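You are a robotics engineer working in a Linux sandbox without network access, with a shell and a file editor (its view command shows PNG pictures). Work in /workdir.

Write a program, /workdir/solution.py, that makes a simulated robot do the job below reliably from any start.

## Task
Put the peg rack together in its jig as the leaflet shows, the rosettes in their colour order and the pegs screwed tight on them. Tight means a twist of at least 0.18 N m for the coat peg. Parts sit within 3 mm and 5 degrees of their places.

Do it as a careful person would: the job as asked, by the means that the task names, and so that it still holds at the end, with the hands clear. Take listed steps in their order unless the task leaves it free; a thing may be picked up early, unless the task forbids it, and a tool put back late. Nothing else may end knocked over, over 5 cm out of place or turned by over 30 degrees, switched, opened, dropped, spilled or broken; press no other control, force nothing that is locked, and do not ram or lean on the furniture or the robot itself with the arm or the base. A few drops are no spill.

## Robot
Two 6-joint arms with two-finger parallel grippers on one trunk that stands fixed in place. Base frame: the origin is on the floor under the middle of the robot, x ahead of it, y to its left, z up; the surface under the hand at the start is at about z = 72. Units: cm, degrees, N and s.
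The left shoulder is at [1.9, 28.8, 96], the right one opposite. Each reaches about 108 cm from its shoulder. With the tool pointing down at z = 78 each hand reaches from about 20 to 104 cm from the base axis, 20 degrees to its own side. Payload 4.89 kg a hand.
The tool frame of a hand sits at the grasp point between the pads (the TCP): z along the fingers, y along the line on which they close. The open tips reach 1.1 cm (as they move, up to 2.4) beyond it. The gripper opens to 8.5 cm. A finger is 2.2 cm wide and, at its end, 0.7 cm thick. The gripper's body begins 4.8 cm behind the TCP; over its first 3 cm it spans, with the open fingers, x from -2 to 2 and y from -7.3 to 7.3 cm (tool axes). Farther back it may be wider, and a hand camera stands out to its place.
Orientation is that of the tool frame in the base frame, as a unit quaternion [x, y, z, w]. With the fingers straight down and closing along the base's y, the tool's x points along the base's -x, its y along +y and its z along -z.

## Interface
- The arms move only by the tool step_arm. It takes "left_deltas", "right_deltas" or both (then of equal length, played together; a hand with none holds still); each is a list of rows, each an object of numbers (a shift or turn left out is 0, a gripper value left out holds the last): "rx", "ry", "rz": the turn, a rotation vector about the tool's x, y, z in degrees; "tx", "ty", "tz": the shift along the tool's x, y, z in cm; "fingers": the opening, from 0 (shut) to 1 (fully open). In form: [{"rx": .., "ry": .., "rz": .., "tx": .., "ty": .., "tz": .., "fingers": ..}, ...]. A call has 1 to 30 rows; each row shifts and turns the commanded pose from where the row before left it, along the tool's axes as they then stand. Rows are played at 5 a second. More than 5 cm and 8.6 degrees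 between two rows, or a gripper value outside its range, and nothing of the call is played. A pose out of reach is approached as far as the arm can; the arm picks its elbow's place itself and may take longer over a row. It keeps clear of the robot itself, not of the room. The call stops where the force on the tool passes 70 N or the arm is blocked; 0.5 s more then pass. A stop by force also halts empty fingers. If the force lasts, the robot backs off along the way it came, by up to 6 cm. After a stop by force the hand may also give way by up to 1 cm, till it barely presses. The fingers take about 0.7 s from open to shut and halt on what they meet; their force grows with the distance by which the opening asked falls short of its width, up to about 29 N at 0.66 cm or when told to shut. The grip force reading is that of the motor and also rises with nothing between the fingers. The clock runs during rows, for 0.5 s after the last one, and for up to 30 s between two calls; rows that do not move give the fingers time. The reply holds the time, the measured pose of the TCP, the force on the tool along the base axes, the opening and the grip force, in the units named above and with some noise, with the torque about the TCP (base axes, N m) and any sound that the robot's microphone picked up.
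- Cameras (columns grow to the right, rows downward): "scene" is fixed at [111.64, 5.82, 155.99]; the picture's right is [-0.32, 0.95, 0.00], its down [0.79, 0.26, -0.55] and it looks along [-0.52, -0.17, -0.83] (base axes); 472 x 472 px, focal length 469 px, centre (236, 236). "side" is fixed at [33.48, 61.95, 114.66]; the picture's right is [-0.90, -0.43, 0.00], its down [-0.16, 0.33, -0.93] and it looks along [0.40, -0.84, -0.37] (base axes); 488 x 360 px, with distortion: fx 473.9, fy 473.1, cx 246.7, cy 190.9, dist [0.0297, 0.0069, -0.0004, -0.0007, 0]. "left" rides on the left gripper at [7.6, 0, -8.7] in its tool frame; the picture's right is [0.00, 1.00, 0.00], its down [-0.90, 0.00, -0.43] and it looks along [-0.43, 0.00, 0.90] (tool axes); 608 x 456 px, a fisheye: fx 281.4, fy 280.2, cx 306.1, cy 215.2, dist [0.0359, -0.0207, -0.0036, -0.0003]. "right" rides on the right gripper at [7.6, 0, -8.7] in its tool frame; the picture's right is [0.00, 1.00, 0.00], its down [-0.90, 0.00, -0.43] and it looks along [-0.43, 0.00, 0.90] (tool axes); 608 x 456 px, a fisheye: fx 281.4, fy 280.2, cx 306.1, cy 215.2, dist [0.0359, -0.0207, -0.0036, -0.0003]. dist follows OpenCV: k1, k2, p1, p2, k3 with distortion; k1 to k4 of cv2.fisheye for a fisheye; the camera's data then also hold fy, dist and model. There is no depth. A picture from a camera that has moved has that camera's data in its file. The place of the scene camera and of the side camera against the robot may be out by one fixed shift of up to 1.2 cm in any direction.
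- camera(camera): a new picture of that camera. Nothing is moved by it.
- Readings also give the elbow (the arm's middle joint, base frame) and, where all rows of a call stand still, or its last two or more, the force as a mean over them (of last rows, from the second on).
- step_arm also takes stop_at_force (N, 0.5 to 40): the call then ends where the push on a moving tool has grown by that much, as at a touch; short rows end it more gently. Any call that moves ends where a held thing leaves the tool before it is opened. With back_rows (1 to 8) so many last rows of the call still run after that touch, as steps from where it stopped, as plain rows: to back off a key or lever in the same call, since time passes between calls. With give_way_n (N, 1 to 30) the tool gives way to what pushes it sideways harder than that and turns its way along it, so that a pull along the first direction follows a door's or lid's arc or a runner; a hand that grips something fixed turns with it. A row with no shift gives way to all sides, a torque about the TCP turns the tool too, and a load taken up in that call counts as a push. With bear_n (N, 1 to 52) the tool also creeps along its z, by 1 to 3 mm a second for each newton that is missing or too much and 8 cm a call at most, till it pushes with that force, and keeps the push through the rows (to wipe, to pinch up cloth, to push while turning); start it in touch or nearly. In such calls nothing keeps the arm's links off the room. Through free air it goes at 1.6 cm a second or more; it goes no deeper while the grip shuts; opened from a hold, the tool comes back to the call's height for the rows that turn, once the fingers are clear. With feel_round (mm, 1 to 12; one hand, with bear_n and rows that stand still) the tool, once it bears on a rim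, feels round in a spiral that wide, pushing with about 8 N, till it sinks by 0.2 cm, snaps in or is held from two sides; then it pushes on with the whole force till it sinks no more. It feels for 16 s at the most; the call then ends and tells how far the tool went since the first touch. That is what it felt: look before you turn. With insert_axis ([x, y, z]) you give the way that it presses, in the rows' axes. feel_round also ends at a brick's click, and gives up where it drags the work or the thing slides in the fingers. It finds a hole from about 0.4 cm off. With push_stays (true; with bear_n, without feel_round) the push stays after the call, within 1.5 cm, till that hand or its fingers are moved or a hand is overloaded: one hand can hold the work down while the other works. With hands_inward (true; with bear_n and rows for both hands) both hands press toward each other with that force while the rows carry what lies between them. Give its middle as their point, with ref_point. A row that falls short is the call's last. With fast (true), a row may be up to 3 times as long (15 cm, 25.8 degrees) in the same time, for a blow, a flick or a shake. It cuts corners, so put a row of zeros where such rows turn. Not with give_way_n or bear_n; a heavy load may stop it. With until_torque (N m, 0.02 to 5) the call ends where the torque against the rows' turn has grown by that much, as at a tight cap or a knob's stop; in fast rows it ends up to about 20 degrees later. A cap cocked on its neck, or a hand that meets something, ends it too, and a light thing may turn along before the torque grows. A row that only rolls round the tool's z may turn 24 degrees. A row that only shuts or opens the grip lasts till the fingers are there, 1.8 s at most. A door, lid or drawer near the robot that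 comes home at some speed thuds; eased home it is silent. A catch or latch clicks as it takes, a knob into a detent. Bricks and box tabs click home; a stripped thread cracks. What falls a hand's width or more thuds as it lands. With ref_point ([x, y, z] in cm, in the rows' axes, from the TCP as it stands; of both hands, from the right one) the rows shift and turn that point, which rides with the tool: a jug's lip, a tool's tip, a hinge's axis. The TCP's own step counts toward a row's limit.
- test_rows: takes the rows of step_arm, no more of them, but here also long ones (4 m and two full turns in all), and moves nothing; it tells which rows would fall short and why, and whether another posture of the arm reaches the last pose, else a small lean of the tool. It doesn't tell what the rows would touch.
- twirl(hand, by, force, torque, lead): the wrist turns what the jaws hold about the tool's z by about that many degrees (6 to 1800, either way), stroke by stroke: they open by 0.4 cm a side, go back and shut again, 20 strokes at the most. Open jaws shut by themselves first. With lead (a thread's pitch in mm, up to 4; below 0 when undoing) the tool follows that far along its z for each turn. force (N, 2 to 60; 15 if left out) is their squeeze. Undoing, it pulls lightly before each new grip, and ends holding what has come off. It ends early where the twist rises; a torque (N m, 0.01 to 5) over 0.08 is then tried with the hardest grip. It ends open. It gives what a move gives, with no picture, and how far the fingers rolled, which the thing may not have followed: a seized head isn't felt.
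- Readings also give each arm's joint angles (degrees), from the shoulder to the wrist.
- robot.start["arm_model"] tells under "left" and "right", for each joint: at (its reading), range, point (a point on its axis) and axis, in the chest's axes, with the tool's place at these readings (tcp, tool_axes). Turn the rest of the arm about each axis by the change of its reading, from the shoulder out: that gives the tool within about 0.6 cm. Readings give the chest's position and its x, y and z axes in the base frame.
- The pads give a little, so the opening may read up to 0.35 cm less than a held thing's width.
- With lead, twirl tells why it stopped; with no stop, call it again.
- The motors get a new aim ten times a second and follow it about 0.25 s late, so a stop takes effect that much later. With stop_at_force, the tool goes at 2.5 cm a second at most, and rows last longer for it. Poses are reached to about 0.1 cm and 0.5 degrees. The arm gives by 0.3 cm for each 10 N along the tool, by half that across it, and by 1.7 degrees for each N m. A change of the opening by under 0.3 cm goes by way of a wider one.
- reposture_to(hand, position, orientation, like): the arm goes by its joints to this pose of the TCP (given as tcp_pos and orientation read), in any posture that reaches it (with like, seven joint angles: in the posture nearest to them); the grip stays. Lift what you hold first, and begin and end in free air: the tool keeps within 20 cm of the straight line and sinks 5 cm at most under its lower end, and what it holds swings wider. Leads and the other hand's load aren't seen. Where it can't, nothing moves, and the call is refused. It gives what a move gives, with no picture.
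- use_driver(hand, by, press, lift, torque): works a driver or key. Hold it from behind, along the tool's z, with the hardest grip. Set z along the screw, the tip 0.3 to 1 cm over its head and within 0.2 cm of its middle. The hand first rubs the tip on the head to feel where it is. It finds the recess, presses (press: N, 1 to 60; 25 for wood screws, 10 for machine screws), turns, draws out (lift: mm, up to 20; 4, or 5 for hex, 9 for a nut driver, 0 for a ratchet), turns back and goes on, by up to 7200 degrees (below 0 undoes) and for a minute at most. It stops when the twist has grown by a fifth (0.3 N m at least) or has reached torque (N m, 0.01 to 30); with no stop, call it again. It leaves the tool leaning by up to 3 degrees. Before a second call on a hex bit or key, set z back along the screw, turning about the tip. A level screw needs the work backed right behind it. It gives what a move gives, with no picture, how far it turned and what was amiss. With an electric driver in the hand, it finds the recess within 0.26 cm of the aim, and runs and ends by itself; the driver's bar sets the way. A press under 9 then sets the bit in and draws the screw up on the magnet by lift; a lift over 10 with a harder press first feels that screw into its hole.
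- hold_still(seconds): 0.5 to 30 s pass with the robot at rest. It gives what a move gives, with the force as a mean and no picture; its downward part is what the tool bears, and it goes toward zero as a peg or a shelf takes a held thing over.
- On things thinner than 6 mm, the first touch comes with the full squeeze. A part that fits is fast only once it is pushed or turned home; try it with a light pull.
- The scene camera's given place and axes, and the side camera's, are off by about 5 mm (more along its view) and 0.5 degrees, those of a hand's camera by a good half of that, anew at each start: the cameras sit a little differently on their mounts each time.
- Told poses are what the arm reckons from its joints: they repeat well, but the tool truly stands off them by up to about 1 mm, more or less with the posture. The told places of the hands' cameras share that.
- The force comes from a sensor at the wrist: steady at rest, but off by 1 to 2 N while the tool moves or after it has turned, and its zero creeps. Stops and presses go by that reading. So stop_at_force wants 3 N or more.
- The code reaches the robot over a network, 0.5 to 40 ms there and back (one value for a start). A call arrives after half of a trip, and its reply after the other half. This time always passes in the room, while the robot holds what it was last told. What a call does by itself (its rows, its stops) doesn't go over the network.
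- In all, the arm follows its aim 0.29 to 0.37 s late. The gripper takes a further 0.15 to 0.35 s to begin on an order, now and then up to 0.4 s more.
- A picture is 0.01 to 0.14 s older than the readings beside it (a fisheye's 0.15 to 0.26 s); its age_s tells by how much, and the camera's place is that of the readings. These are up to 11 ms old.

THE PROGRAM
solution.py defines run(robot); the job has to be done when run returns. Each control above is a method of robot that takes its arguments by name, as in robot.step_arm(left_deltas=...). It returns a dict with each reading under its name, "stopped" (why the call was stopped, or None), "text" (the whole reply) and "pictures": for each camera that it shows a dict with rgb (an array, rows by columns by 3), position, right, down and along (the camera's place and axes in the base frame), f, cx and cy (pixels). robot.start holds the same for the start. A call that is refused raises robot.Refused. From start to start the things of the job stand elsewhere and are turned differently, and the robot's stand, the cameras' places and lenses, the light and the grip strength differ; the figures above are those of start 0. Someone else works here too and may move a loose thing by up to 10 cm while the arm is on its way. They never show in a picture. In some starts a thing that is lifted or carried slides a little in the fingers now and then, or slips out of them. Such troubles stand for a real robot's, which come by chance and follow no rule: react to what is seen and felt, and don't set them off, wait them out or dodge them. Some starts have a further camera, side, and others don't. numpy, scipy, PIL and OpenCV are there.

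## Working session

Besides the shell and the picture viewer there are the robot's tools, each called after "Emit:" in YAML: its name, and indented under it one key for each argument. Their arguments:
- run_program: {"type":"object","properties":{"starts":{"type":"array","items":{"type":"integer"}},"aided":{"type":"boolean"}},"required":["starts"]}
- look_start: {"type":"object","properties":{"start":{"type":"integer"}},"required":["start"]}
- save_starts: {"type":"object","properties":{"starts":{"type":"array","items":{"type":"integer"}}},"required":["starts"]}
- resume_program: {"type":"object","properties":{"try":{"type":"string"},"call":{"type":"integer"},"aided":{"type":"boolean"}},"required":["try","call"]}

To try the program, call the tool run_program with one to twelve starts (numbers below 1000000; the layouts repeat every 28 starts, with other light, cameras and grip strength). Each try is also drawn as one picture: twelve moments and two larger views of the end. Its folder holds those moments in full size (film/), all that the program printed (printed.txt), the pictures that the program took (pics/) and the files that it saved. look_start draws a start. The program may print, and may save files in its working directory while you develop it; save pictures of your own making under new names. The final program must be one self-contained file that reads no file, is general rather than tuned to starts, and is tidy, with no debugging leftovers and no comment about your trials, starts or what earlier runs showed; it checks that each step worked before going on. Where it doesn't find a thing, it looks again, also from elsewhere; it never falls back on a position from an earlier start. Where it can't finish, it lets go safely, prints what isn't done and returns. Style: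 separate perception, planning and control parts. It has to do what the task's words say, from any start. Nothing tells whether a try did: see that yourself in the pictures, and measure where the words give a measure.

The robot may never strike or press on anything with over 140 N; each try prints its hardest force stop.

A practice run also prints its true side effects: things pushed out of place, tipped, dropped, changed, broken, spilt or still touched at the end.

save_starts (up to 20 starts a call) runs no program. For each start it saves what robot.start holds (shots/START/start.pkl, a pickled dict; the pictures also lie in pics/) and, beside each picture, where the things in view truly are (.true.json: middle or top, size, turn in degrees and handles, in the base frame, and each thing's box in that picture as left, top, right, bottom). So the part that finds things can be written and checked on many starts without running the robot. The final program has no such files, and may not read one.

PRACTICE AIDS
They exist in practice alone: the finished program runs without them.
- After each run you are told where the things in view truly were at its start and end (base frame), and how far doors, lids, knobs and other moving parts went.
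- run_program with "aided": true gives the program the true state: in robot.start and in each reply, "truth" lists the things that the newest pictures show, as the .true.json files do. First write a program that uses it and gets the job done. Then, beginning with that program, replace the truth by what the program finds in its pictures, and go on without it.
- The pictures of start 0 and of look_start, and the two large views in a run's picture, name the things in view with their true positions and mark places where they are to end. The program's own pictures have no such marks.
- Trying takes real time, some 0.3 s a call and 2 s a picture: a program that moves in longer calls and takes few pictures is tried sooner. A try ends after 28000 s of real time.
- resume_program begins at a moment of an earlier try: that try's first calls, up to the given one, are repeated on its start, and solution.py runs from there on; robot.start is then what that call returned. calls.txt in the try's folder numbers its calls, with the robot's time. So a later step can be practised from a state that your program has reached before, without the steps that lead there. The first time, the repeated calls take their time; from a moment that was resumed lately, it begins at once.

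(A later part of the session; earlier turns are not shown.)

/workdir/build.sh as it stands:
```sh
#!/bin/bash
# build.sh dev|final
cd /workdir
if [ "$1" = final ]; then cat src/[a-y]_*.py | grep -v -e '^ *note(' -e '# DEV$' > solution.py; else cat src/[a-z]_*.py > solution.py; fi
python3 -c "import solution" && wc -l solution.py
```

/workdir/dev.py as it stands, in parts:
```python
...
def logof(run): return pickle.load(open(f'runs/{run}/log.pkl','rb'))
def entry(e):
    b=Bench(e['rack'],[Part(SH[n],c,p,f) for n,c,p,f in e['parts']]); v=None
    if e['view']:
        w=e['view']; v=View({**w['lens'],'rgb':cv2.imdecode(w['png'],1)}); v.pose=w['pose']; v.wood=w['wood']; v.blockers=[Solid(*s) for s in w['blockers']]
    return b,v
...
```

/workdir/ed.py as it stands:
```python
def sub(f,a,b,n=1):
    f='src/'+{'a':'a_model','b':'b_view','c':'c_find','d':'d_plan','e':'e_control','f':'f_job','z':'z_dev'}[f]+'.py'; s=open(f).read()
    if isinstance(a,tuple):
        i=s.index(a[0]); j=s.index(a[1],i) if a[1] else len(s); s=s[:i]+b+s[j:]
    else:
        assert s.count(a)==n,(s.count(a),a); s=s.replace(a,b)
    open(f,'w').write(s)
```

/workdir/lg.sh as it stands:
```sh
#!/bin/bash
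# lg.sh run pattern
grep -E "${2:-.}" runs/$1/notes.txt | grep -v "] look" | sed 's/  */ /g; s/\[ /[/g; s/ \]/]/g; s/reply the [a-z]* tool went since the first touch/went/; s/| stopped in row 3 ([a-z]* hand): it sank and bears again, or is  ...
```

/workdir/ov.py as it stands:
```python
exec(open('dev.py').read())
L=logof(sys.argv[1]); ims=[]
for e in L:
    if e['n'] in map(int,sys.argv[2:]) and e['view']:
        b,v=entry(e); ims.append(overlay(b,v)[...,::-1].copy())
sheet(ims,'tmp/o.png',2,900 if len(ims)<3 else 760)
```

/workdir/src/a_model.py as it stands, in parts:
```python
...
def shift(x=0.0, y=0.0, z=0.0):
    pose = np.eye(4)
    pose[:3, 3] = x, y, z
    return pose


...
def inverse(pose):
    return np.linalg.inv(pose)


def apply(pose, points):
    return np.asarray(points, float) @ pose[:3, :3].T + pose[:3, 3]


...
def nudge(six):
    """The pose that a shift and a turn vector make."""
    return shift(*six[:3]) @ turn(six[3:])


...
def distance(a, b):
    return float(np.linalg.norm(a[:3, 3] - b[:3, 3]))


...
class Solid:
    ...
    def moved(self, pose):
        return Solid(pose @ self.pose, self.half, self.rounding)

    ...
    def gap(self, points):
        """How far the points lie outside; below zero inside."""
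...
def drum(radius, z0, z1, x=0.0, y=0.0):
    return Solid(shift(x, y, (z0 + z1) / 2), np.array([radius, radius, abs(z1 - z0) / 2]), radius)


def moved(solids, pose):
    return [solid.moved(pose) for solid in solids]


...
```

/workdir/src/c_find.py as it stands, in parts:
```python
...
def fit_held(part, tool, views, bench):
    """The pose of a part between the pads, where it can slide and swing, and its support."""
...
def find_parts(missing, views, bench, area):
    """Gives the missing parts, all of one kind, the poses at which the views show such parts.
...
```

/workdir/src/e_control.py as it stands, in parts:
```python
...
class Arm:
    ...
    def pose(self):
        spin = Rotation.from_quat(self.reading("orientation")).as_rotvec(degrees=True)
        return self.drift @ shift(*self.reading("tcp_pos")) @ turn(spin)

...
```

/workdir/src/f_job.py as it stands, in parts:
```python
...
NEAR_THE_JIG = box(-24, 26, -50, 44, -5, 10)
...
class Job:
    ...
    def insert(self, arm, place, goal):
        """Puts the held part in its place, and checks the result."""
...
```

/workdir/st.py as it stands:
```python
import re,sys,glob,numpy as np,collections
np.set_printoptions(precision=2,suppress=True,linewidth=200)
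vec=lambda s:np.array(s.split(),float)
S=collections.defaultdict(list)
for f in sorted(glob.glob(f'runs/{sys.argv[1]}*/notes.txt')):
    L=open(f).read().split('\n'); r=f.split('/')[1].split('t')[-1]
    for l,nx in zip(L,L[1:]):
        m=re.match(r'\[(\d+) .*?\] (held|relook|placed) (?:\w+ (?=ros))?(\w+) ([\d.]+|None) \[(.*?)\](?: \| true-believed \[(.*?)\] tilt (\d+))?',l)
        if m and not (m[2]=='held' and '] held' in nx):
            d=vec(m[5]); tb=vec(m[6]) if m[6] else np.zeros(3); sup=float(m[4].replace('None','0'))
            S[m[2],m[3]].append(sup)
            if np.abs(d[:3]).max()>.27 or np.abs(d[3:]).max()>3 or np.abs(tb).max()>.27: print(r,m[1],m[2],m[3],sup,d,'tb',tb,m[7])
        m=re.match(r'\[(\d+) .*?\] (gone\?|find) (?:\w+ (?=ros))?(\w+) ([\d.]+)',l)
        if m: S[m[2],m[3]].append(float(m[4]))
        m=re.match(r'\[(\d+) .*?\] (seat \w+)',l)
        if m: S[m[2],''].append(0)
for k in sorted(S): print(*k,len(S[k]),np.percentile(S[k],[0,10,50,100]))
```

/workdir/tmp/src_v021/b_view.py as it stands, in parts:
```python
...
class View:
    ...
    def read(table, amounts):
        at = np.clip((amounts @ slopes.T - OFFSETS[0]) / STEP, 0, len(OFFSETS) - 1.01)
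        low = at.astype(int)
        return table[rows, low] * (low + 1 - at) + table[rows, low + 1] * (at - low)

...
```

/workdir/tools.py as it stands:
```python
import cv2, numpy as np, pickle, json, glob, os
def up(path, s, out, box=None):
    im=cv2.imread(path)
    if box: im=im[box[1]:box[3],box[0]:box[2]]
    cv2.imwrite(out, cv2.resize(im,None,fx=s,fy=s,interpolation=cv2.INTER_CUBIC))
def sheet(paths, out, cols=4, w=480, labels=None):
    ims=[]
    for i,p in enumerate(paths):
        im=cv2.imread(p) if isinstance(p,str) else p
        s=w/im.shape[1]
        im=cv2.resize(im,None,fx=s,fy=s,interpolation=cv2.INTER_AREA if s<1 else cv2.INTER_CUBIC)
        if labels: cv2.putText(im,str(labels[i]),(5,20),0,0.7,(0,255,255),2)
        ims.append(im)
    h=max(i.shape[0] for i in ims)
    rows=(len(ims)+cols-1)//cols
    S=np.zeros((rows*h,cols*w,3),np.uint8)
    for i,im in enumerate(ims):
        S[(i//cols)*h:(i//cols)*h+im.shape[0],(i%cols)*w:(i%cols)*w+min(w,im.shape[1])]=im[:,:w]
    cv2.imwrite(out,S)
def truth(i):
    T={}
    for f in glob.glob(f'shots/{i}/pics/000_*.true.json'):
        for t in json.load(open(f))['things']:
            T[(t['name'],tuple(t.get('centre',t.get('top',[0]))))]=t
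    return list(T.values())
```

```bash
cd /workdir && python3 - <<'E'
import sys; sys.path.insert(0,'.')
from ed import sub
sub('d',('    least = enough\n','    return least'),'''    least, low, high = enough, points.min(0), points.max(0)
    for solid in solids:
        middle, extent = solid.pose[:3, 3], np.abs(solid.pose[:3, :3]) @ solid.half + max(least, 0)
        if np.all((middle + extent > low) & (middle - extent < high)):
            near = (np.abs(points - middle) < extent).all(1)
            least = solid.gap(points[near]).min(initial=least)
''')
E
export OMP_NUM_THREADS=1; python3 t_mc.py peg 9 10; cat > tmp/v4.py <<'E'
exec(open('dev.py').read())
for run,a,c in (('020_start282',290,295),('020_start297',340,345),('020_start286',352,357),('020_start286',358,372)):
    E=[entry(e) for e in logof(run) if a<e['n']<=c and e['view']]
    b=E[-1][0]; V=[v for _,v in E]; t=time.time()
    p=[p for p in b.parts if p.pose is None][0]
    find_parts([p],V,b,(drum(17,-5,10,-8,-15 if run[-1]!='6' else 10) if len(V)<4 else NEAR_THE_JIG).moved(b.rack)); print(run,len(V),p.pose is not None and p.pose[2,:3],time.time()-t)
print(__import__("resource").getrusage(0).ru_maxrss // 1024)
E
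python3 tmp/v4.py
```

```text
ok 9 L11 [-18.2 -16.7 -1.4] z[-0.1 -1. 0.1] up[ 0. -1. 0.1] | 9.7 r w2.8 4>3 22s | 5.5 r w2.8 43>40 1s | 0.0 r w2.8 0>0 0s
find bracket 0.36 [ -9.72 -14.29  -0.48] 90.91
020_start282 3 [-0.44  0.9  -0.02] 1.8523533344268799
find bracket 0.32 [ -7.16 -17.98  -0.37] 88.79
find bracket 0.2 [ -8.16 -18.85   0.19] 57.44
020_start297 3 [-0.53 -0.85  0.02] 2.522092819213867
find bracket 0.43 [-12.31  18.03   0.55] 90.0
find bracket 0.36 [-12.04  -4.5    1.8 ] 0.0
020_start286 3 [-1. -0. -0.] 2.877889394760132
find bracket 0.35 [-12.35  18.02   0.55] 90.0
020_start286 10 [-1. -0.  0.] 7.935929536819458
248
```

```bash
cd /workdir && ./build.sh dev && sed 's/WHICH/{"bracket": 3, "shelf": 1}/' drop.py >> solution.py && python3 -c "import solution"
```

```text
1803 solution.py
```

Emit:
run_program:
  starts: [400,401,402,403,404,405,406,407]
  aided: true

```text
start 400: the program ran to its end; ended at 672 s after 352 calls; force stops 0; side effects: none; picture: runs/022_start400/film.png
truly, at the start (base frame, cm): red rosette middle [69.5, 24.0, 74.3], turned -90.0 degrees; yellow rosette middle [57.5, 24.0, 74.3], turned -90.0 degrees; green rosette middle [75.5, 24.0, 74.3], turned -90.0 degrees; blue rosette middle [63.5, 24.0, 74.3], turned -90.0 degrees; shelf bracket middle [56.5, 6.0, 76.5], turned -90.0 degrees; shelf bracket middle [56.5, -3.0, 76.5], turned -90.0 degrees; shelf bracket middle [56.5, -12.0, 76.5], turned -90.0 degrees; rack shelf middle [78.3, -3.0, 77.1], turned -90.0 degrees; coat peg middle [57.8, -22.4, 75.7], turned -147.0 degrees; coat peg middle [59.4, -30.9, 75.7], turned -105.0 degrees; coat peg middle [60.3, -36.0, 74.8], turned 26.0 degrees; coat peg middle [78.6, -27.7, 75.7], turned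 21.0 degrees; sanding block middle [80.0, 36.5, 73.5], turned -2.0 degrees; rack back middle [68.5, -3.0, 74.7], turned -90.0 degrees; rack jig middle [66.5, -3.0, 73.3], turned -90.0 degrees; rack leaflet middle [89.8, 10.0, 86.2], turned -90.0 degrees
truly, at the end (base frame, cm): red rosette middle [71.1, 25.3, 74.3], turned -90.0 degrees; yellow rosette middle [59.1, 25.3, 74.3], turned -90.0 degrees; green rosette middle [77.1, 25.3, 74.3], turned -90.0 degrees; blue rosette middle [65.1, 25.3, 74.3], turned -90.0 degrees; shelf bracket middle [70.9, 16.4, 77.1], turned 0.0 degrees; shelf bracket middle [70.8, -1.6, 77.1], turned 0.0 degrees; shelf bracket middle [70.8, -19.5, 77.1], turned 0.0 degrees; rack shelf middle [75.9, -3.2, 76.4], turned -90.0 degrees; coat peg middle [59.2, -21.1, 75.7], turned -147.0 degrees; coat peg middle [57.2, -43.7, 73.2], turned -146.0 degrees; coat peg middle [60.3, -36.0, 74.8], turned 26.0 degrees; coat peg middle [79.9, -26.5, 75.7], turned 20.0 degrees; sanding block middle [80.0, 36.5, 73.5], turned -2.0 degrees; small scrubbing brush middle [79.5, 44.3, 73.7], turned 2.0 degrees; rack back middle [69.9, -1.6, 74.7], turned -90.0 degrees; rack jig middle [67.9, -1.6, 73.3], turned -90.0 degrees
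Trouble: the bracket slipped out of the fingers.
Trouble: the shelf slipped out of the fingers.
Trouble: there is no way to take hold of a shelf.
Trouble: the fingers did not close on the shelf.
Trouble: there is no way to take hold of a shelf.
Trouble: the shelf does not go into its place.
Trouble: the shelf does not go into its place.
Trouble: the fingers did not close on the shelf.
Trouble: the fingers did not close on the shelf.
Trouble: the fingers did not close on the shelf.
Trouble: there is no way to take hold of a shelf.
Trouble: there is no way to take hold of a shelf.
Trouble: there is no way to take hold of a shelf.
SKIP the shelf could not be fitted
Not done: blue rosette, green rosette, yellow rosette, red rosette, peg, peg, peg, peg, shelf.
MB 288 cpu 149 clock 671.8 pics 109

start 401: the program ran to its end; ended at 548 s after 324 calls; force stops 0; side effects: none; picture: runs/022_start401/film.png
truly, at the start (base frame, cm): red rosette middle [74.5, 29.0, 74.3], turned -90.0 degrees; yellow rosette middle [62.5, 29.0, 74.3], turned -90.0 degrees; green rosette middle [80.5, 29.0, 74.3], turned -90.0 degrees; blue rosette middle [68.5, 29.0, 74.3], turned -90.0 degrees; shelf bracket middle [61.5, 11.0, 76.5], turned -90.0 degrees; shelf bracket middle [61.5, 2.0, 76.5], turned -90.0 degrees; shelf bracket middle [61.5, -7.0, 76.5], turned -90.0 degrees; rack shelf middle [83.3, 2.0, 77.1], turned -90.0 degrees; coat peg middle [61.8, -32.9, 73.2], turned 6.0 degrees; coat peg middle [64.0, -15.9, 75.7], turned 10.0 degrees; coat peg middle [80.8, -21.6, 75.7], turned -180.0 degrees; coat peg middle [91.8, -22.1, 74.8], turned -19.0 degrees; rack back middle [73.5, 2.0, 74.7], turned -90.0 degrees; rack jig middle [71.5, 2.0, 73.3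], turned -90.0 degrees
truly, at the end (base frame, cm): red rosette middle [74.5, 29.0, 74.3], turned -90.0 degrees; yellow rosette middle [62.5, 29.0, 74.3], turned -90.0 degrees; green rosette middle [80.5, 29.0, 74.3], turned -90.0 degrees; blue rosette middle [68.5, 29.0, 74.3], turned -90.0 degrees; shelf bracket middle [55.8, -3.9, 72.9], turned -118.0 degrees; shelf bracket middle [65.4, 10.1, 74.0], turned -33.0 degrees; shelf bracket middle [74.7, 20.0, 76.9], turned 0.0 degrees; rack shelf middle [83.3, 2.0, 77.1], turned -90.0 degrees; coat peg middle [61.8, -32.9, 73.2], turned 6.0 degrees; coat peg middle [64.0, -15.9, 75.7], turned 10.0 degrees; coat peg middle [80.8, -21.6, 75.7], turned -180.0 degrees; coat peg middle [91.8, -22.1, 74.8], turned -19.0 degrees; rack jig middle [71.5, 2.0, 73.3], turned -90.0 degrees; rack back middle [73.5, 2.0, 74.7], turned -90.0 degrees; sanding block middle [85.0, 41.5, 73.5], turned -2.0 degrees; small scrubbing brush middle [84.5, 49.3, 73.7], turned 2.0 degrees
truly, parts that move: mist button slides from 0 (shut) to 5 (open) mm: -0 at the start, -0 to -0 on the way, -0 at the end
Trouble: the bracket slipped out of the fingers.
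Trouble: the bracket slipped out of the fingers.
Trouble: the bracket slipped out of the fingers.
Trouble: the bracket does not show in the fingers as it should.
Traceback (most recent call last):
  File "solution.py", line 1189, in view
    view = View(picture or self.robot.camera(camera=camera)["pictures"][camera])
                           ~~~~~~~~~~~~~~~~~^^^^^^^^^^^^^^^
  File "solution.py", line 1795, in camera
    if DEV["pics"] > 150: raise RuntimeError("too many pictures")
                          ^^^^^^^^^^^^^^^^^^^^^^^^^^^^^^^^^^^^^^^
RuntimeError: too many pictures
MB 428 cpu 174 clock 548.1 pics 151

start 402: the program ran to its end; ended at 721 s after 391 calls; force stops 0; side effects: none; picture: runs/022_start402/film.png
truly, at the start (base frame, cm): red rosette middle [69.5, 24.0, 74.3], turned -90.0 degrees; yellow rosette middle [57.5, 24.0, 74.3], turned -90.0 degrees; green rosette middle [75.5, 24.0, 74.3], turned -90.0 degrees; blue rosette middle [63.5, 24.0, 74.3], turned -90.0 degrees; shelf bracket middle [56.5, 6.0, 76.5], turned -90.0 degrees; shelf bracket middle [56.5, -3.0, 76.5], turned -90.0 degrees; shelf bracket middle [56.5, -12.0, 76.5], turned -90.0 degrees; rack shelf middle [78.3, -3.0, 77.1], turned -90.0 degrees; coat peg middle [71.5, -37.8, 73.2], turned 6.0 degrees; coat peg middle [61.2, -34.8, 75.7], turned 16.0 degrees; coat peg middle [57.6, -22.0, 75.7], turned 73.0 degrees; coat peg middle [79.0, -39.5, 74.8], turned 146.0 degrees; sanding block middle [80.0, 36.5, 73.5], turned -2.0 degrees; small scrubbing brush middle [79.5, 44.3, 73.7], turned 2.0 degrees; mist button middle [103.7, 28.3, 96.6], slid to -0.0 (shut 0.0, open 0.5); tin of wax middle [80.5, -53.0, 74.0], turned -90.0 degrees
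truly, at the end (base frame, cm): red rosette middle [69.5, 24.0, 74.3], turned -90.0 degrees; yellow rosette middle [57.5, 24.0, 74.3], turned -90.0 degrees; green rosette middle [75.5, 24.0, 74.3], turned -90.0 degrees; blue rosette middle [63.5, 24.0, 74.3], turned -90.0 degrees; shelf bracket middle [69.7, -3.0, 76.9], turned 0.0 degrees; shelf bracket middle [61.7, -4.7, 74.7], turned -180.0 degrees; shelf bracket middle [69.7, 15.0, 76.9], turned 0.0 degrees; rack shelf middle [77.2, -3.0, 77.9], turned -90.0 degrees; coat peg middle [71.5, -37.8, 73.2], turned 6.0 degrees; coat peg middle [61.2, -34.8, 75.7], turned 16.0 degrees; coat peg middle [57.6, -22.0, 75.7], turned 73.0 degrees; coat peg middle [79.0, -39.5, 74.8], turned 146.0 degrees; rack back middle [68.5, -3.0, 74.7], turned -90.0 degrees; rack leaflet middle [92.9, 4.7, 86.2], turned -85.0 degrees; rack jig middle [66.5, -3.0, 73.3], turned -90.0 degrees; sanding block middle [80.0, 36.5, 73.5], turned -2.0 degrees
truly, parts that move: mist button slides from 0 (shut) to 5 (open) mm: -0 at the start, -0 to -0 on the way, -0 at the end
Trouble: the bracket slipped out of the fingers.
Trouble: the bracket slipped out of the fingers.
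Trouble: the bracket slipped out of the fingers.
Trouble: the fingers did not close on the bracket.
Trouble: the fingers met something on their way round the bracket.
Trouble: there is no way to take hold of a bracket.
Trouble: the fingers met something on their way round the bracket.
Trouble: the fingers met something on their way round the bracket.
Trouble: the fingers met something on their way round the bracket.
Trouble: there is no way to take hold of a bracket.
Trouble: there is no way to take hold of a bracket.
Trouble: the fingers met something on their way round the bracket.
Trouble: the fingers met something on their way round the bracket.
Trouble: there is no way to take hold of a bracket.
Trouble: there is no way to take hold of a bracket.
SKIP the bracket could not be fitted
Trouble: the shelf slipped out of the fingers.
Trouble: the fingers did not close on the shelf.
Traceback (most recent call last):
  File "solution.py", line 1189, in view
    view = View(picture or self.robot.camera(camera=camera)["pictures"][camera])
                           ~~~~~~~~~~~~~~~~~^^^^^^^^^^^^^^^
  File "solution.py", line 1795, in camera
    if DEV["pics"] > 150: raise RuntimeError("too many pictures")
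                          ^^^^^^^^^^^^^^^^^^^^^^^^^^^^^^^^^^^^^^^
RuntimeError: too many pictures
MB 345 cpu 218 clock 721.4 pics 151

start 403: the program ran to its end; ended at 413 s after 199 calls; force stops 0; side effects: none; picture: runs/022_start403/film.png
truly, at the start (base frame, cm): red rosette middle [69.5, 29.0, 74.3], turned -90.0 degrees; yellow rosette middle [57.5, 29.0, 74.3], turned -90.0 degrees; green rosette middle [75.5, 29.0, 74.3], turned -90.0 degrees; blue rosette middle [63.5, 29.0, 74.3], turned -90.0 degrees; shelf bracket middle [56.5, 11.0, 76.5], turned -90.0 degrees; shelf bracket middle [56.5, 2.0, 76.5], turned -90.0 degrees; shelf bracket middle [56.5, -7.0, 76.5], turned -90.0 degrees; rack shelf middle [78.3, 2.0, 77.1], turned -90.0 degrees; coat peg middle [75.9, -26.3, 75.7], turned -1.0 degrees; coat peg middle [59.2, -32.8, 73.2], turned 12.0 degrees; coat peg middle [65.3, -22.4, 75.7], turned -70.0 degrees; coat peg middle [78.4, -21.5, 75.7], turned -46.0 degrees; sanding block middle [80.0, 41.5, 73.5], turned -2.0 degrees; small scrubbing brush middle [79.5, 49.3, 73.7], turned 2.0 degrees; rack back middle [68.5, 2.0, 74.7], turned -90.0 degrees; sponge middle [79.5, 57.2, 73.6]
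truly, at the end (base frame, cm): red rosette middle [69.5, 29.0, 74.3], turned -90.0 degrees; yellow rosette middle [57.5, 29.0, 74.3], turned -90.0 degrees; green rosette middle [75.5, 28.9, 74.3], turned -90.0 degrees; blue rosette middle [63.5, 29.0, 74.3], turned -90.0 degrees; shelf bracket middle [69.6, 1.9, 76.9], turned 0.0 degrees; shelf bracket middle [69.5, -16.1, 76.9], turned 0.0 degrees; shelf bracket middle [69.6, 19.9, 76.9], turned 0.0 degrees; rack shelf middle [72.5, 1.9, 77.5], turned -90.0 degrees; coat peg middle [75.8, -26.4, 75.7], turned -1.0 degrees; coat peg middle [59.2, -32.8, 73.2], turned 12.0 degrees; coat peg middle [65.2, -22.4, 75.7], turned -70.0 degrees; coat peg middle [78.3, -21.6, 75.7], turned -46.0 degrees; sanding block middle [80.0, 41.5, 73.5], turned -2.0 degrees; small scrubbing brush middle [79.5, 49.3, 73.7], turned 2.0 degrees; tin of wax middle [80.5, -48.0, 74.0], turned -90.0 degrees; rack back middle [68.4, 1.9, 74.7], turned -90.0 degrees
truly, parts that move: mist button slides from 0 (shut) to 5 (open) mm: -0 at the start, -0 to -0 on the way, -0 at the end
Trouble: the bracket slipped out of the fingers.
Trouble: the bracket slipped out of the fingers.
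Trouble: the bracket slipped out of the fingers.
Not done: blue rosette, green rosette, yellow rosette, red rosette, peg, peg, peg, peg.
MB 290 cpu 93 clock 412.8 pics 57

start 404: the program ran to its end; ended at 602 s after 313 calls; force stops 0; side effects: none; picture: runs/022_start404/film.png
truly, at the start (base frame, cm): red rosette middle [64.5, 29.0, 74.3], turned -90.0 degrees; yellow rosette middle [52.5, 29.0, 74.3], turned -90.0 degrees; green rosette middle [70.5, 29.0, 74.3], turned -90.0 degrees; blue rosette middle [58.5, 29.0, 74.3], turned -90.0 degrees; shelf bracket middle [51.5, 11.0, 76.5], turned -90.0 degrees; shelf bracket middle [51.5, 2.0, 76.5], turned -90.0 degrees; shelf bracket middle [51.5, -7.0, 76.5], turned -90.0 degrees; rack shelf middle [73.3, 2.0, 77.1], turned -90.0 degrees; coat peg middle [44.9, -32.6, 73.2], turned 0.0 degrees; coat peg middle [51.4, -19.8, 75.7], turned -100.0 degrees; coat peg middle [47.1, 0.2, 74.8], turned 81.0 degrees; coat peg middle [72.4, -29.3, 75.7], turned -154.0 degrees; sanding block middle [75.0, 41.5, 73.5], turned -2.0 degrees; rack back middle [63.5, 2.0, 74.7], turned -90.0 degrees; rack leaflet middle [85.0, 8.0, 86.2], turned -90.0 degrees; rack jig middle [61.5, 2.0, 73.3], turned -90.0 degrees
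truly, at the end (base frame, cm): red rosette middle [64.5, 29.0, 74.3], turned -90.0 degrees; yellow rosette middle [52.5, 29.0, 74.3], turned -90.0 degrees; green rosette middle [70.5, 29.0, 74.3], turned -90.0 degrees; blue rosette middle [58.5, 29.0, 74.3], turned -90.0 degrees; shelf bracket middle [51.5, 5.2, 75.3], turned -90.0 degrees; shelf bracket middle [51.5, -3.9, 75.3], turned -89.0 degrees; shelf bracket middle [64.7, 20.0, 76.9], turned 0.0 degrees; rack shelf middle [73.3, 2.0, 77.1], turned -90.0 degrees; coat peg middle [44.9, -32.6, 73.2], turned 0.0 degrees; coat peg middle [51.4, -19.8, 75.7], turned -100.0 degrees; coat peg middle [47.1, 0.2, 74.8], turned 81.0 degrees; coat peg middle [72.4, -29.3, 75.7], turned -154.0 degrees; rack back middle [63.5, 2.0, 74.7], turned -90.0 degrees; rack jig middle [61.5, 2.0, 73.3], turned -90.0 degrees; rack leaflet middle [85.0, 8.0, 86.2], turned -90.0 degrees; tin of wax middle [75.5, -48.0, 74.0], turned -90.0 degrees
truly, parts that move: mist button slides from 0 (shut) to 5 (open) mm: -0 at the start, -0 to -0 on the way, -0 at the end
Trouble: the bracket slipped out of the fingers.
Trouble: there is no way to take hold of a bracket.
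Trouble: there is no way to take hold of a bracket.
Trouble: there is no way to take hold of a bracket.
Trouble: there is no way to take hold of a bracket.
Trouble: there is no way to take hold of a bracket.
Trouble: there is no way to take hold of a bracket.
Trouble: there is no way to take hold of a bracket.
Trouble: there is no way to take hold of a bracket.
Trouble: there is no way to take hold of a bracket.
Trouble: there is no way to take hold of a bracket.
Trouble: there is no way to take hold of a bracket.
Traceback (most recent call last):
  File "solution.py", line 1189, in view
    view = View(picture or self.robot.camera(camera=camera)["pictures"][camera])
                           ~~~~~~~~~~~~~~~~~^^^^^^^^^^^^^^^
  File "solution.py", line 1795, in camera
    if DEV["pics"] > 150: raise RuntimeError("too many pictures")
                          ^^^^^^^^^^^^^^^^^^^^^^^^^^^^^^^^^^^^^^^
RuntimeError: too many pictures
MB 399 cpu 244 clock 602.2 pics 151

start 405: the program ran to its end; ended at 471 s after 263 calls; force stops 0; side effects: none; picture: runs/022_start405/film.png
truly, at the start (base frame, cm): red rosette middle [84.5, 24.0, 74.3], turned -90.0 degrees; yellow rosette middle [72.5, 24.0, 74.3], turned -90.0 degrees; green rosette middle [90.5, 24.0, 74.3], turned -90.0 degrees; blue rosette middle [78.5, 24.0, 74.3], turned -90.0 degrees; shelf bracket middle [71.5, 6.0, 76.5], turned -90.0 degrees; shelf bracket middle [71.5, -3.0, 76.5], turned -90.0 degrees; shelf bracket middle [71.5, -12.0, 76.5], turned -90.0 degrees; rack shelf middle [93.3, -3.0, 77.1], turned -90.0 degrees; coat peg middle [71.3, -33.4, 75.7], turned -14.0 degrees; coat peg middle [72.8, -25.3, 75.7], turned 80.0 degrees; coat peg middle [95.6, -37.9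, 73.2], turned 1.0 degrees; coat peg middle [94.0, -27.4, 75.7], turned 143.0 degrees; sanding block middle [95.0, 36.5, 73.5], turned -2.0 degrees; small scrubbing brush middle [94.5, 44.3, 73.7], turned 2.0 degrees
truly, at the end (base frame, cm): red rosette middle [84.5, 24.0, 74.3], turned -90.0 degrees; yellow rosette middle [72.5, 24.0, 74.3], turned -90.0 degrees; green rosette middle [90.5, 24.0, 74.3], turned -90.0 degrees; blue rosette middle [78.5, 24.0, 74.3], turned -90.0 degrees; shelf bracket middle [84.6, -21.0, 76.9], turned 0.0 degrees; shelf bracket middle [84.7, -3.0, 76.9], turned 0.0 degrees; shelf bracket middle [84.7, 15.0, 76.9], turned 0.0 degrees; rack shelf middle [87.7, -3.0, 77.5], turned -90.0 degrees; coat peg middle [71.3, -33.4, 75.7], turned -14.0 degrees; coat peg middle [72.8, -25.3, 75.7], turned 80.0 degrees; coat peg middle [95.6, -37.9, 73.2], turned 1.0 degrees; coat peg middle [94.0, -27.4, 75.7], turned 143.0 degrees; sanding block middle [95.0, 36.5, 73.5], turned -2.0 degrees; small scrubbing brush middle [94.5, 44.3, 73.7], turned 2.0 degrees; tin of wax middle [95.5, -53.0, 74.0], turned -90.0 degrees; rack back middle [83.5, -3.0, 74.7], turned -90.0 degrees
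truly, parts that move: mist button slides from 0 (shut) to 5 (open) mm: -0 at the start, -0 to -0 on the way, -0 at the end
Trouble: the bracket slipped out of the fingers.
Trouble: the bracket slipped out of the fingers.
Trouble: the bracket slipped out of the fingers.
Not done: blue rosette, green rosette, yellow rosette, red rosette, peg, peg, peg, peg.
MB 367 cpu 105 clock 470.7 pics 94

start 406: the program ran to its end; ended at 476 s after 259 calls; force stops 0; side effects: none; picture: runs/022_start406/film.png
truly, at the start (base frame, cm): red rosette middle [74.5, 39.0, 74.3], turned -90.0 degrees; yellow rosette middle [62.5, 39.0, 74.3], turned -90.0 degrees; green rosette middle [80.5, 39.0, 74.3], turned -90.0 degrees; blue rosette middle [68.5, 39.0, 74.3], turned -90.0 degrees; shelf bracket middle [61.5, 21.0, 76.5], turned -90.0 degrees; shelf bracket middle [61.5, 12.0, 76.5], turned -90.0 degrees; shelf bracket middle [61.5, 3.0, 76.5], turned -90.0 degrees; rack shelf middle [83.3, 12.0, 77.1], turned -90.0 degrees; coat peg middle [82.5, -15.2, 75.7], turned -14.0 degrees; coat peg middle [72.5, -16.6, 75.7], turned 10.0 degrees; coat peg middle [58.3, 4.7, 75.7], turned 4.0 degrees; coat peg middle [82.1, -23.8, 74.8], turned -85.0 degrees; sanding block middle [85.0, 51.5, 73.5], turned -2.0 degrees; small scrubbing brush middle [84.5, 59.3, 73.7], turned 2.0 degrees; sponge middle [84.5, 67.2, 73.6]; rack back middle [73.5, 12.0, 74.7], turned -90.0 degrees
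truly, at the end (base frame, cm): red rosette middle [74.4, 39.0, 74.3], turned -90.0 degrees; yellow rosette middle [62.4, 38.9, 74.3], turned -90.0 degrees; green rosette middle [80.4, 39.0, 74.3], turned -90.0 degrees; blue rosette middle [68.4, 38.9, 74.3], turned -90.0 degrees; shelf bracket middle [74.6, -6.1, 76.9], turned 0.0 degrees; shelf bracket middle [74.5, 29.9, 76.9], turned 0.0 degrees; shelf bracket middle [74.6, 11.9, 76.9], turned 0.0 degrees; rack shelf middle [77.5, 11.9, 77.5], turned -90.0 degrees; coat peg middle [82.5, -15.2, 75.7], turned -14.0 degrees; coat peg middle [72.5, -16.7, 75.7], turned 10.0 degrees; coat peg middle [58.3, 4.6, 75.7], turned 4.0 degrees; coat peg middle [82.1, -23.8, 74.8], turned -85.0 degrees; sanding block middle [85.0, 51.5, 73.5], turned -2.0 degrees; small scrubbing brush middle [84.5, 59.3, 73.7], turned 2.0 degrees; tin of wax middle [85.5, -38.0, 74.0], turned -90.0 degrees; rack back middle [73.4, 11.9, 74.7], turned -90.0 degrees
Trouble: the bracket slipped out of the fingers.
Trouble: the bracket slipped out of the fingers.
Trouble: the bracket slipped out of the fingers.
Trouble: the shelf slipped out of the fingers.
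Trouble: there is no way to take hold of a shelf.
Trouble: there is no way to take hold of a shelf.
Not done: blue rosette, green rosette, yellow rosette, red rosette, peg, peg, peg, peg.
MB 385 cpu 123 clock 475.9 pics 102

start 407: the program ran to its end; ended at 599 s after 313 calls; force stops 0; side effects: none; picture: runs/022_start407/film.png
truly, at the start (base frame, cm): red rosette middle [74.5, 24.0, 74.3], turned -90.0 degrees; yellow rosette middle [62.5, 24.0, 74.3], turned -90.0 degrees; green rosette middle [80.5, 24.0, 74.3], turned -90.0 degrees; blue rosette middle [68.5, 24.0, 74.3], turned -90.0 degrees; shelf bracket middle [61.5, 6.0, 76.5], turned -90.0 degrees; shelf bracket middle [61.5, -3.0, 76.5], turned -90.0 degrees; shelf bracket middle [61.5, -12.0, 76.5], turned -90.0 degrees; rack shelf middle [83.3, -3.0, 77.1], turned -90.0 degrees; coat peg middle [69.7, -30.8, 75.7], turned -156.0 degrees; coat peg middle [60.3, -24.3, 75.7], turned -8.0 degrees; coat peg middle [74.5, -30.0, 75.7], turned -90.0 degrees; coat peg middle [81.0, -34.5, 75.7], turned 146.0 degrees; rack back middle [73.5, -3.0, 74.7], turned -90.0 degrees; rack jig middle [71.5, -3.0, 73.3], turned -90.0 degrees
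truly, at the end (base frame, cm): red rosette middle [74.5, 24.0, 74.3], turned -90.0 degrees; yellow rosette middle [62.5, 24.0, 74.3], turned -90.0 degrees; green rosette middle [80.5, 24.0, 74.3], turned -90.0 degrees; blue rosette middle [68.5, 24.0, 74.3], turned -90.0 degrees; shelf bracket middle [61.5, 0.2, 75.3], turned -90.0 degrees; shelf bracket middle [61.5, -8.7, 75.3], turned -90.0 degrees; shelf bracket middle [61.5, -17.4, 75.3], turned -90.0 degrees; rack shelf middle [83.3, -3.0, 77.1], turned -90.0 degrees; coat peg middle [69.7, -30.8, 75.7], turned -156.0 degrees; coat peg middle [60.3, -24.3, 75.7], turned -8.0 degrees; coat peg middle [74.5, -30.0, 75.7], turned -90.0 degrees; coat peg middle [81.0, -34.5, 75.7], turned 146.0 degrees; rack jig middle [71.5, -3.0, 73.3], turned -90.0 degrees; rack back middle [73.5, -3.0, 74.7], turned -90.0 degrees; sanding block middle [85.0, 36.5, 73.5], turned -2.0 degrees; small scrubbing brush middle [84.5, 44.3, 73.7], turned 2.0 degrees
Trouble: the bracket slipped out of the fingers.
Trouble: there is no way to take hold of a bracket.
Trouble: there is no way to take hold of a bracket.
Trouble: there is no way to take hold of a bracket.
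Trouble: there is no way to take hold of a bracket.
Trouble: there is no way to take hold of a bracket.
Trouble: there is no way to take hold of a bracket.
Trouble: there is no way to take hold of a bracket.
Trouble: there is no way to take hold of a bracket.
Trouble: there is no way to take hold of a bracket.
Trouble: there is no way to take hold of a bracket.
Trouble: there is no way to take hold of a bracket.
SKIP the bracket could not be fitted
Trouble: there is no way to take hold of a bracket.
Trouble: there is no way to take hold of a bracket.
Trouble: there is no way to take hold of a bracket.
Trouble: there is no way to take hold of a bracket.
Traceback (most recent call last):
  File "solution.py", line 1189, in view
    view = View(picture or self.robot.camera(camera=camera)["pictures"][camera])
                           ~~~~~~~~~~~~~~~~~^^^^^^^^^^^^^^^
  File "solution.py", line 1795, in camera
    if DEV["pics"] > 150: raise RuntimeError("too many pictures")
                          ^^^^^^^^^^^^^^^^^^^^^^^^^^^^^^^^^^^^^^^
RuntimeError: too many pictures
MB 369 cpu 251 clock 599.3 pics 151
```

```bash
cd /workdir; ./lg.sh 022_start400 "shelf|seat|reply" 175 | awk '/DROP shelf/{f=1} f' | head -48
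```

```text
[122 p41 233s] DROP shelf 0 7
[123 p41 236s] trouble the shelf slipped out of the fingers
[130 p44 245s] find shelf 0.38 [12.28 -2. -2.53 -0.36 -56.69 -0.02]
[130 p44 245s] trouble there is no way to take hold of a shelf
[137 p47 258s] find shelf 0.39 [4.83 3.04 -0.06 -0.72 -1.23 -0.01]
[137 p47 258s] ==== transfer shelf 1.97 left True [4.67 5.73 7.51 -1.53 -0.4 89.98] [4.2 2.6 6.2 0 0 90.]
[140 p48 272s] relook shelf 0.52 [0.14 0 0 -0.03 -1.42 -0.05] | tb [2.76 -3.3 -1.34] tilt 39
[143 p48 276s] gripped shelf 1.35 [-0.04 -0.04 -0.04 0.51 -0.34 0.06]
[144 p48 278s] trouble the fingers did not close on the shelf
[153 p51 289s] find shelf 0.38 [11.81 0.91 -1.32 -0.03 -59.29 0.03]
[153 p51 289s] trouble there is no way to take hold of a shelf
[160 p54 305s] find shelf 0.42 [10.33 0.02 -0.09 -0.25 -55.18 0.04]
[160 p54 305s] ==== transfer shelf 6.14 left True [4.1 4.04 4.24 -43.23 -42.83 82.38] [4.2 4. 6.2 0 0 90.]
[163 p55 320s] relook shelf 0.41 [0.03 0 -0.04 -0.02 0.67 -0.03] | tb [0.01 -0.24 -0.11] tilt 52
[166 p55 325s] gripped shelf 0.89 [-0.06 0.02 0.11 -0.21 0.21 0.08]
[172 p57 332s] held shelf 0.36 [0.16 0.02 -0.08 0.07 -0.24 0.02] | tb [0.03 -0.24 -0.57] tilt 1
[174 p57 334s] seat touch True 2.4
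[175 p57 336s] seat borne [0.05 -0.05 2.33 0.16 0.17 0.27]
[176 p57 340s] went: [-0.09, 0.02, -0.81] sank
[176 p57 340s] seat felt [-0.12 0.15 1.41 1.3 0.5 -0.22]
[181 p59 345s] held shelf 0.22 [-0.07 -0.01 0.11 -0.35 -0.41 0.2] | tb [-1.79 -0.17 -2.12] tilt 3
[181 p59 345s] held shelf 0.37 [0. -0.01 0.07 -0.32 -3.33 0.12] | tb [-1.79 -0.17 -2.12] tilt 3
[185 p61 348s] held shelf 0.38 [-0.02 0 0.06 -0.31 -0.71 -0.03] | tb [-1.65 -0.24 -1.65] tilt 2
[187 p61 350s] seat touch True 2.57
[188 p61 352s] seat borne [0.2 -0.09 2.53 -0.59 -0.24 0.25]
[189 p61 359s] went: [0.28, 0.08, -0.78] sank
[189 p61 359s] seat felt [0.22 0.18 1.66 0.87 1.53 -0.13]
[194 p63 362s] held shelf 0.26 [-0.01 0.03 0 0.21 -0.28 0.11] | tb [-1.75 -0.22 -1.82] tilt 2
[194 p63 362s] held shelf 0.39 [0.08 0.03 -0.03 0.01 -2.59 0.03] | tb [-1.75 -0.22 -1.82] tilt 2
[198 p65 365s] held shelf 0.38 [-0.03 -0.01 0.09 -0.29 -1.06 -0.1] | tb [-1.65 -0.09 -1.61] tilt 2
[202 p67 368s] held shelf 0.37 [0.03 0.02 0.04 -0.06 -0.79 0.15] | tb [-1.84 -0.07 -1.63] tilt 2
[204 p67 371s] seat touch True 2.53
[205 p67 373s] seat borne [0.06 -0.06 2.58 -0.36 0.08 0.06]
[206 p67 386s] went: [0.09, 0.1, -0.8] sank
[206 p67 386s] seat felt [-0.06 0.06 1.78 -0.29 1.28 -0.27]
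[207 p67 386s] trouble the shelf does not go into its place
[219 p70 406s] find shelf 0.43 [8.85 2.26 -0.17 -0.36 -6.81 -0.65]
[233 p76 435s] ==== transfer shelf 2.07 left True [7.98 4.92 7.36 -5.63 -5.06 89.23] [4.2 2.6 6.2 0 0 90.]
[236 p77 445s] relook shelf 0.52 [0. 0 0.07 0.01 -0.95 0.04] | tb [-4.65 -2.3 -0.7] tilt 7
[239 p77 450s] gripped shelf 0.89 [0.06 -0.03 -0.05 -0.14 -0.03 0.]
[244 p79 454s] held shelf 0.32 [0 0.02 -0.04 -0.06 -0.07 0.11] | tb [-2.4 -2.15 -0.61] tilt 1
[246 p79 458s] seat touch True 1.57
[247 p79 459s] seat borne [1.09 -0.02 1.51 -0.57 -2.69 0.67]
[248 p79 466s] went: [0.88, -0.14, -0.03]
[248 p79 466s] seat felt [1.8 -0.16 1.44 -0.57 -1.56 0.34]
[253 p81 470s] held shelf 0.32 [0. -0.01 -0.02 -0.06 -0.24 -0.14] | tb [-1.53 -2.17 -0.06] tilt 1
[253 p81 470s] held shelf 0.41 [1.85 -0.01 -0.03 -0.05 -0.42 -0.16] | tb [-1.53 -2.17 -0.06] tilt 1
[257 p83 473s] held shelf 0.41 [0.01 -0.02 -0.01 -0.26 -0.19 -0.09] | tb [-1.54 -0.74 -0.07] tilt 0
```

```bash
cd /workdir && python3 ov.py 022_start400 126 130 171 172
```

```text
(no output)
```

View /workdir/tmp/o.png

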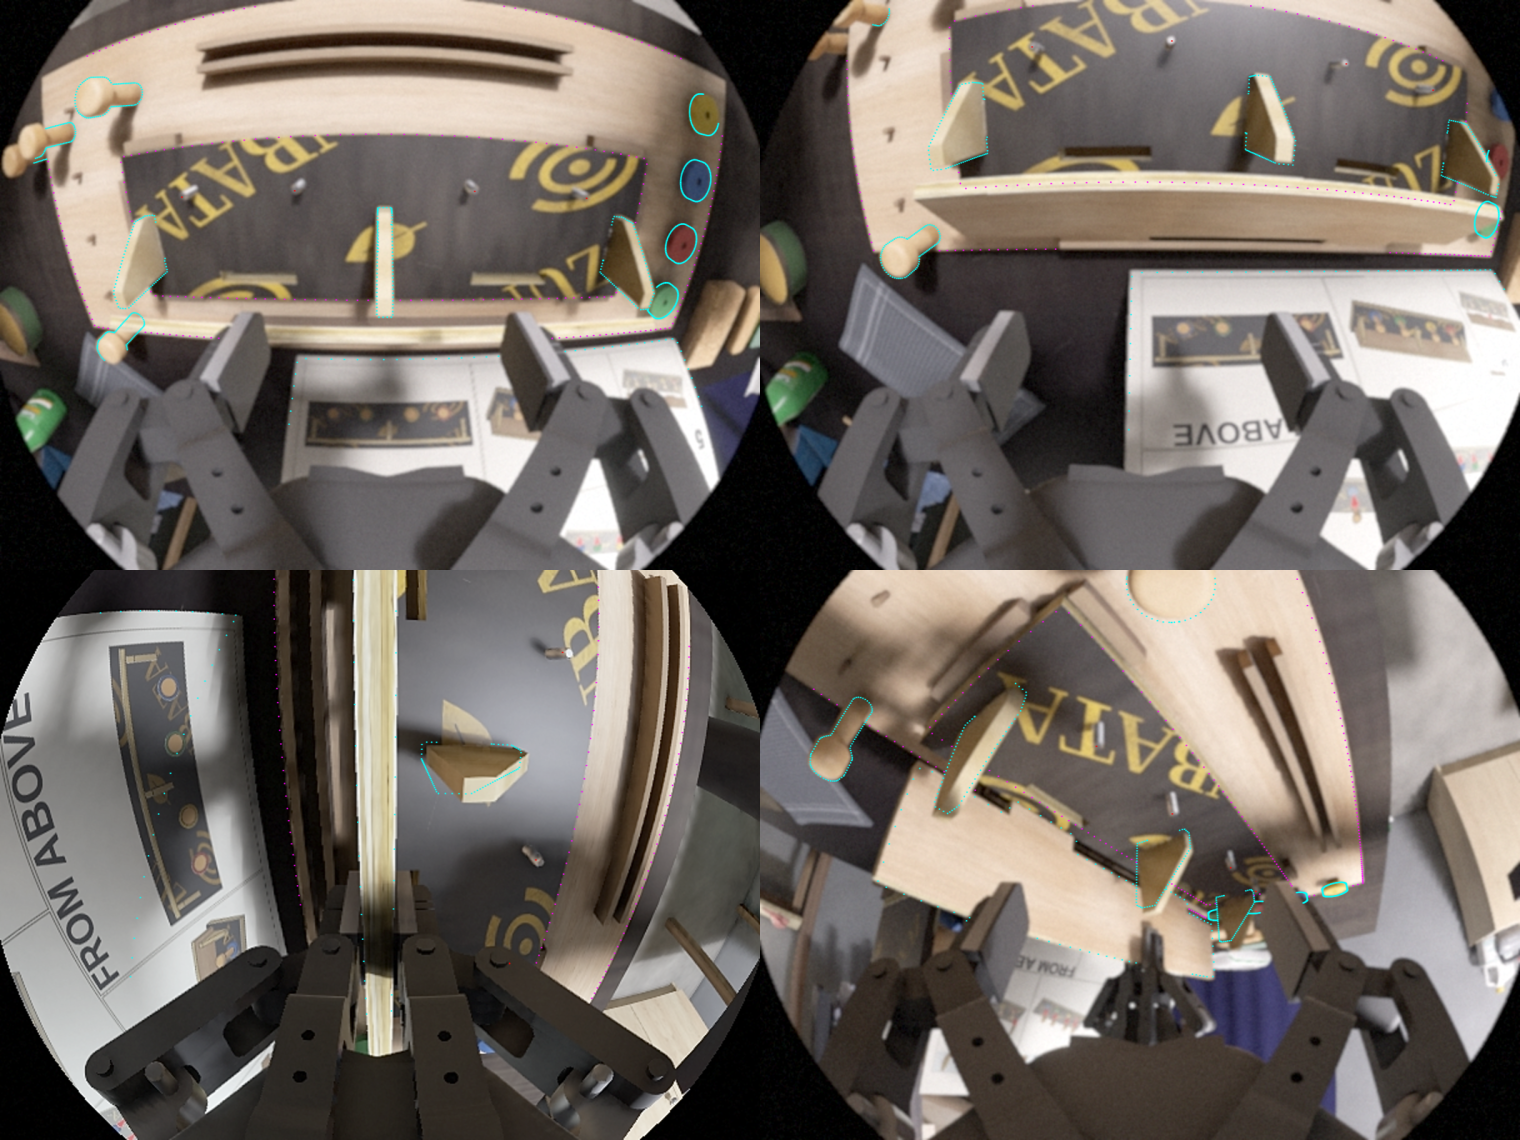

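```bash
cd /workdir && cat > tt.py <<'E'
# tt.py RUN name : true rack-frame place of things whenever it changes
exec(open('dev.py').read())
L=logof(sys.argv[1]); last=None
for e in L:
    if not e['truth'] or any(a[4] is not None for a in e['arms'].values()) or e['tag']!='look': continue
    for t in e['truth']:
        if any(p in t['name'] for p in sys.argv[2:]):
            c=apply(inverse(L[0]['rack']),t['centre']); seen=globals().setdefault('seen',[])
            if not any(n==t['name'] and np.linalg.norm(c-q)<.25 for n,q in seen):
                seen.append((t['name'],c)); print(e['n'],t['name'].split()[-1],np.round(c,1),'y',t['yaw'],'t',t['tilt'],np.round(np.array(t['foot_top_z'])-74.7,1))
E
for s in 400 402 406; do echo $s; python3 tt.py 022_start$s "rack shelf" "rack back"; ./lg.sh 022_start$s "DROP shelf|find shelf" | head -8; done
```

```text
400
25 shelf [9.7 0.  2.5] y -90.0 t 0 [-1.8  6.6]
25 back [-0.1  0.   0.1] y -90.0 t 0 [-1.8  1.8]
126 shelf [ 7.4 -0.2  2.9] y -90.0 t 39 [-0.8  6.4]
149 shelf [ 6.8 -0.2  2.3] y -90.0 t 52 [-0.7  5.1]
215 shelf [8.2 0.3 4.2] y -91.0 t 7 [-0.2  8.3]
215 back [4.5 0.3 0.9] y -91.0 t 7 [-1.8  3.3]
278 back [1.  1.4 0.1] y -90.0 t 0 [-1.8  1.8]
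301 shelf [ 7.1 -0.2  2. ] y -90.0 t 34 [-1.9  5.6]
317 back [1.3 1.4 0.1] y -90.0 t 0 [-1.8  1.8]
333 shelf [ 7.3 -0.2  1.8] y -90.0 t 37 [-1.9  5.4]
[19 p10 40s] find shelf 0.36 [9.83 -0.07 -1.8 0 0. -0.]
[122 p41 233s] DROP shelf 0 7
[130 p44 245s] find shelf 0.38 [12.28 -2. -2.53 -0.36 -56.69 -0.02]
[137 p47 258s] find shelf 0.39 [4.83 3.04 -0.06 -0.72 -1.23 -0.01]
[153 p51 289s] find shelf 0.38 [11.81 0.91 -1.32 -0.03 -59.29 0.03]
[160 p54 305s] find shelf 0.42 [10.33 0.02 -0.09 -0.25 -55.18 0.04]
[219 p70 406s] find shelf 0.43 [8.85 2.26 -0.17 -0.36 -6.81 -0.65]
[282 p88 520s] find shelf 0.34 [11.31 2.03 0.52 0.01 -50.5 0.05]
402
25 shelf [9.9 0.  2.3] y -90.0 t 0 [-1.8  6.6]
25 back [ 0.1  0.  -0.1] y -90.0 t 0 [-1.8  1.8]
372 shelf [ 8.2 -0.1  3. ] y -90.0 t 26 [-0.8  7.1]
388 shelf [8.8 0.  3.1] y -90.0 t 17 [-0.9  7.4]
[19 p10 42s] find shelf 0.39 [9.84 0 -1.8 0 0. -0.]
[368 p145 680s] DROP shelf 0 7
[376 p148 691s] find shelf 0.37 [6.27 0.05 -1.55 0.18 8.07 0.13]
406
21 shelf [9.8 0.  2.4] y -90.0 t 0 [-1.8  6.6]
21 back [0. 0. 0.] y -90.0 t 0 [-1.8  1.8]
218 shelf [5.6 0.1 2.1] y -90.0 t 27 [-1.8  6. ]
257 shelf [ 4.  -0.1  2.8] y -90.0 t 0 [-1.4  7. ]
[19 p10 40s] find shelf 0.4 [9.83 -0.03 -1.8 0 0. -0.]
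[214 p86 397s] DROP shelf 0 7
[222 p89 408s] find shelf 0.35 [2.73 -2.02 1.83 -0.08 107.21 -0.54]
[229 p92 421s] find shelf 0.37 [3.1 -6.7 -0.97 -1.31 39.63 -1.1]
[236 p95 435s] find shelf 0.36 [7.55 -1.34 -1.53 -0.22 -27.39 -0.57]
```

```bash
cd /workdir && for r in 015 018; do python3 st.py $r | grep -E "^[0-9]+ [0-9]+ held"; done; cat > t_held.py <<'E'
exec(open('dev.py').read())
def note(*a,**k): pass
rng=np.random.default_rng(0); import collections
R=collections.defaultdict(list)
for run in sorted(glob.glob('runs/021*')+glob.glob('runs/018*')):
    L=logof(run[5:]); n=collections.Counter()
    for e,f in zip(L,L[1:]):
        H=[h for h,a in e['arms'].items() if a[4] is not None]
        if not(H and e['view'] and f['view'] and f['n']==e['n']+1): continue
        tool,grip=e['arms'][H[0]][0],e['arms'][H[0]][4]
        nm=min([p for p in e['parts'] if p[2] is not None],key=lambda p:distance(p[2],tool@inverse(grip)))[0]
        n[nm]+=1
        if nm not in sys.argv[1:] or n[nm]!=(1 if nm=='shelf' else 1+len(R[nm])//6%3): continue
        b,v=entry(e); _,w=entry(f)
        p=min([p for p in b.parts if p.pose is not None],key=lambda p:distance(p.pose,tool@inverse(grip)))
        ref,s0=fit_held(p,tool,[v,w],b); pads=tool@shift(z=1.2)
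        for k in range(6):
            d=np.array([rng.uniform(-.6,.6),0,rng.uniform(-.2,.8),0,rng.uniform(-1,1)*(4 if nm=='shelf' else 10),0])
            p.pose=pads@inverse(nudge(d))@inverse(pads)@ref
            q,s=fit_held(p,tool,[v,w],b)
            R[nm].append(np.linalg.norm(apply(q,p.shape.skin)-apply(ref,p.shape.skin),axis=1).max())
for k,v in R.items(): print(k,len(v),np.percentile(v,[50,75,90,97,100]),'bad',np.mean(np.array(v)>.3))
E
export OMP_NUM_THREADS=1; (python3 t_held.py peg rosette > tmp/x1.txt &); python3 t_held.py shelf bracket; sleep 8; cat tmp/x1.txt
```

```text
105 242 held peg 0.33 [ 0.05  0.03  0.29 -0.01  1.42  0.  ] tb [-0.24  0.05 -0.13] 2
117 370 held bracket 0.36 [ 0.01  0.07  0.47 -0.17 -2.24  0.17] tb [ 0.14 -0.01 -0.52] 3
59 321 held shelf 0.39 [-0.48  0.01  0.59 -0.31 -0.53  0.07] tb [ 0.05  0.06 -0.84] 0
69 226 held peg 0.35 [ 0.35 -0.05  0.1   0.72 -3.38  0.  ] tb [-0.21  0.02 -0.16] 3
69 288 held peg 0.23 [-0.11  0.02  0.12  0.06  1.43  0.16] tb [-0.29  0.07 -0.26] 82
69 305 held peg 0.34 [ 0.16 -0.02 -0.05  0.09 -0.26  0.03] tb [-0.15  0.11  0.28] 1
69 358 held bracket 0.4 [ 0.13 -0.02  0.49 -0.64 -3.56 -0.11] tb [ 0.05  0.02 -0.67] 4
211 237 held bracket 0.38 [-0.02  0.    0.19  0.32 -0.53  0.17] tb [-0.02  0.05 -0.33] 2
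bracket 306 [0.05 0.1  0.17 0.3  1.2 ] bad 0.032679738562091505
shelf 102 [0.06 0.08 0.13 0.22 0.26] bad 0.0
```

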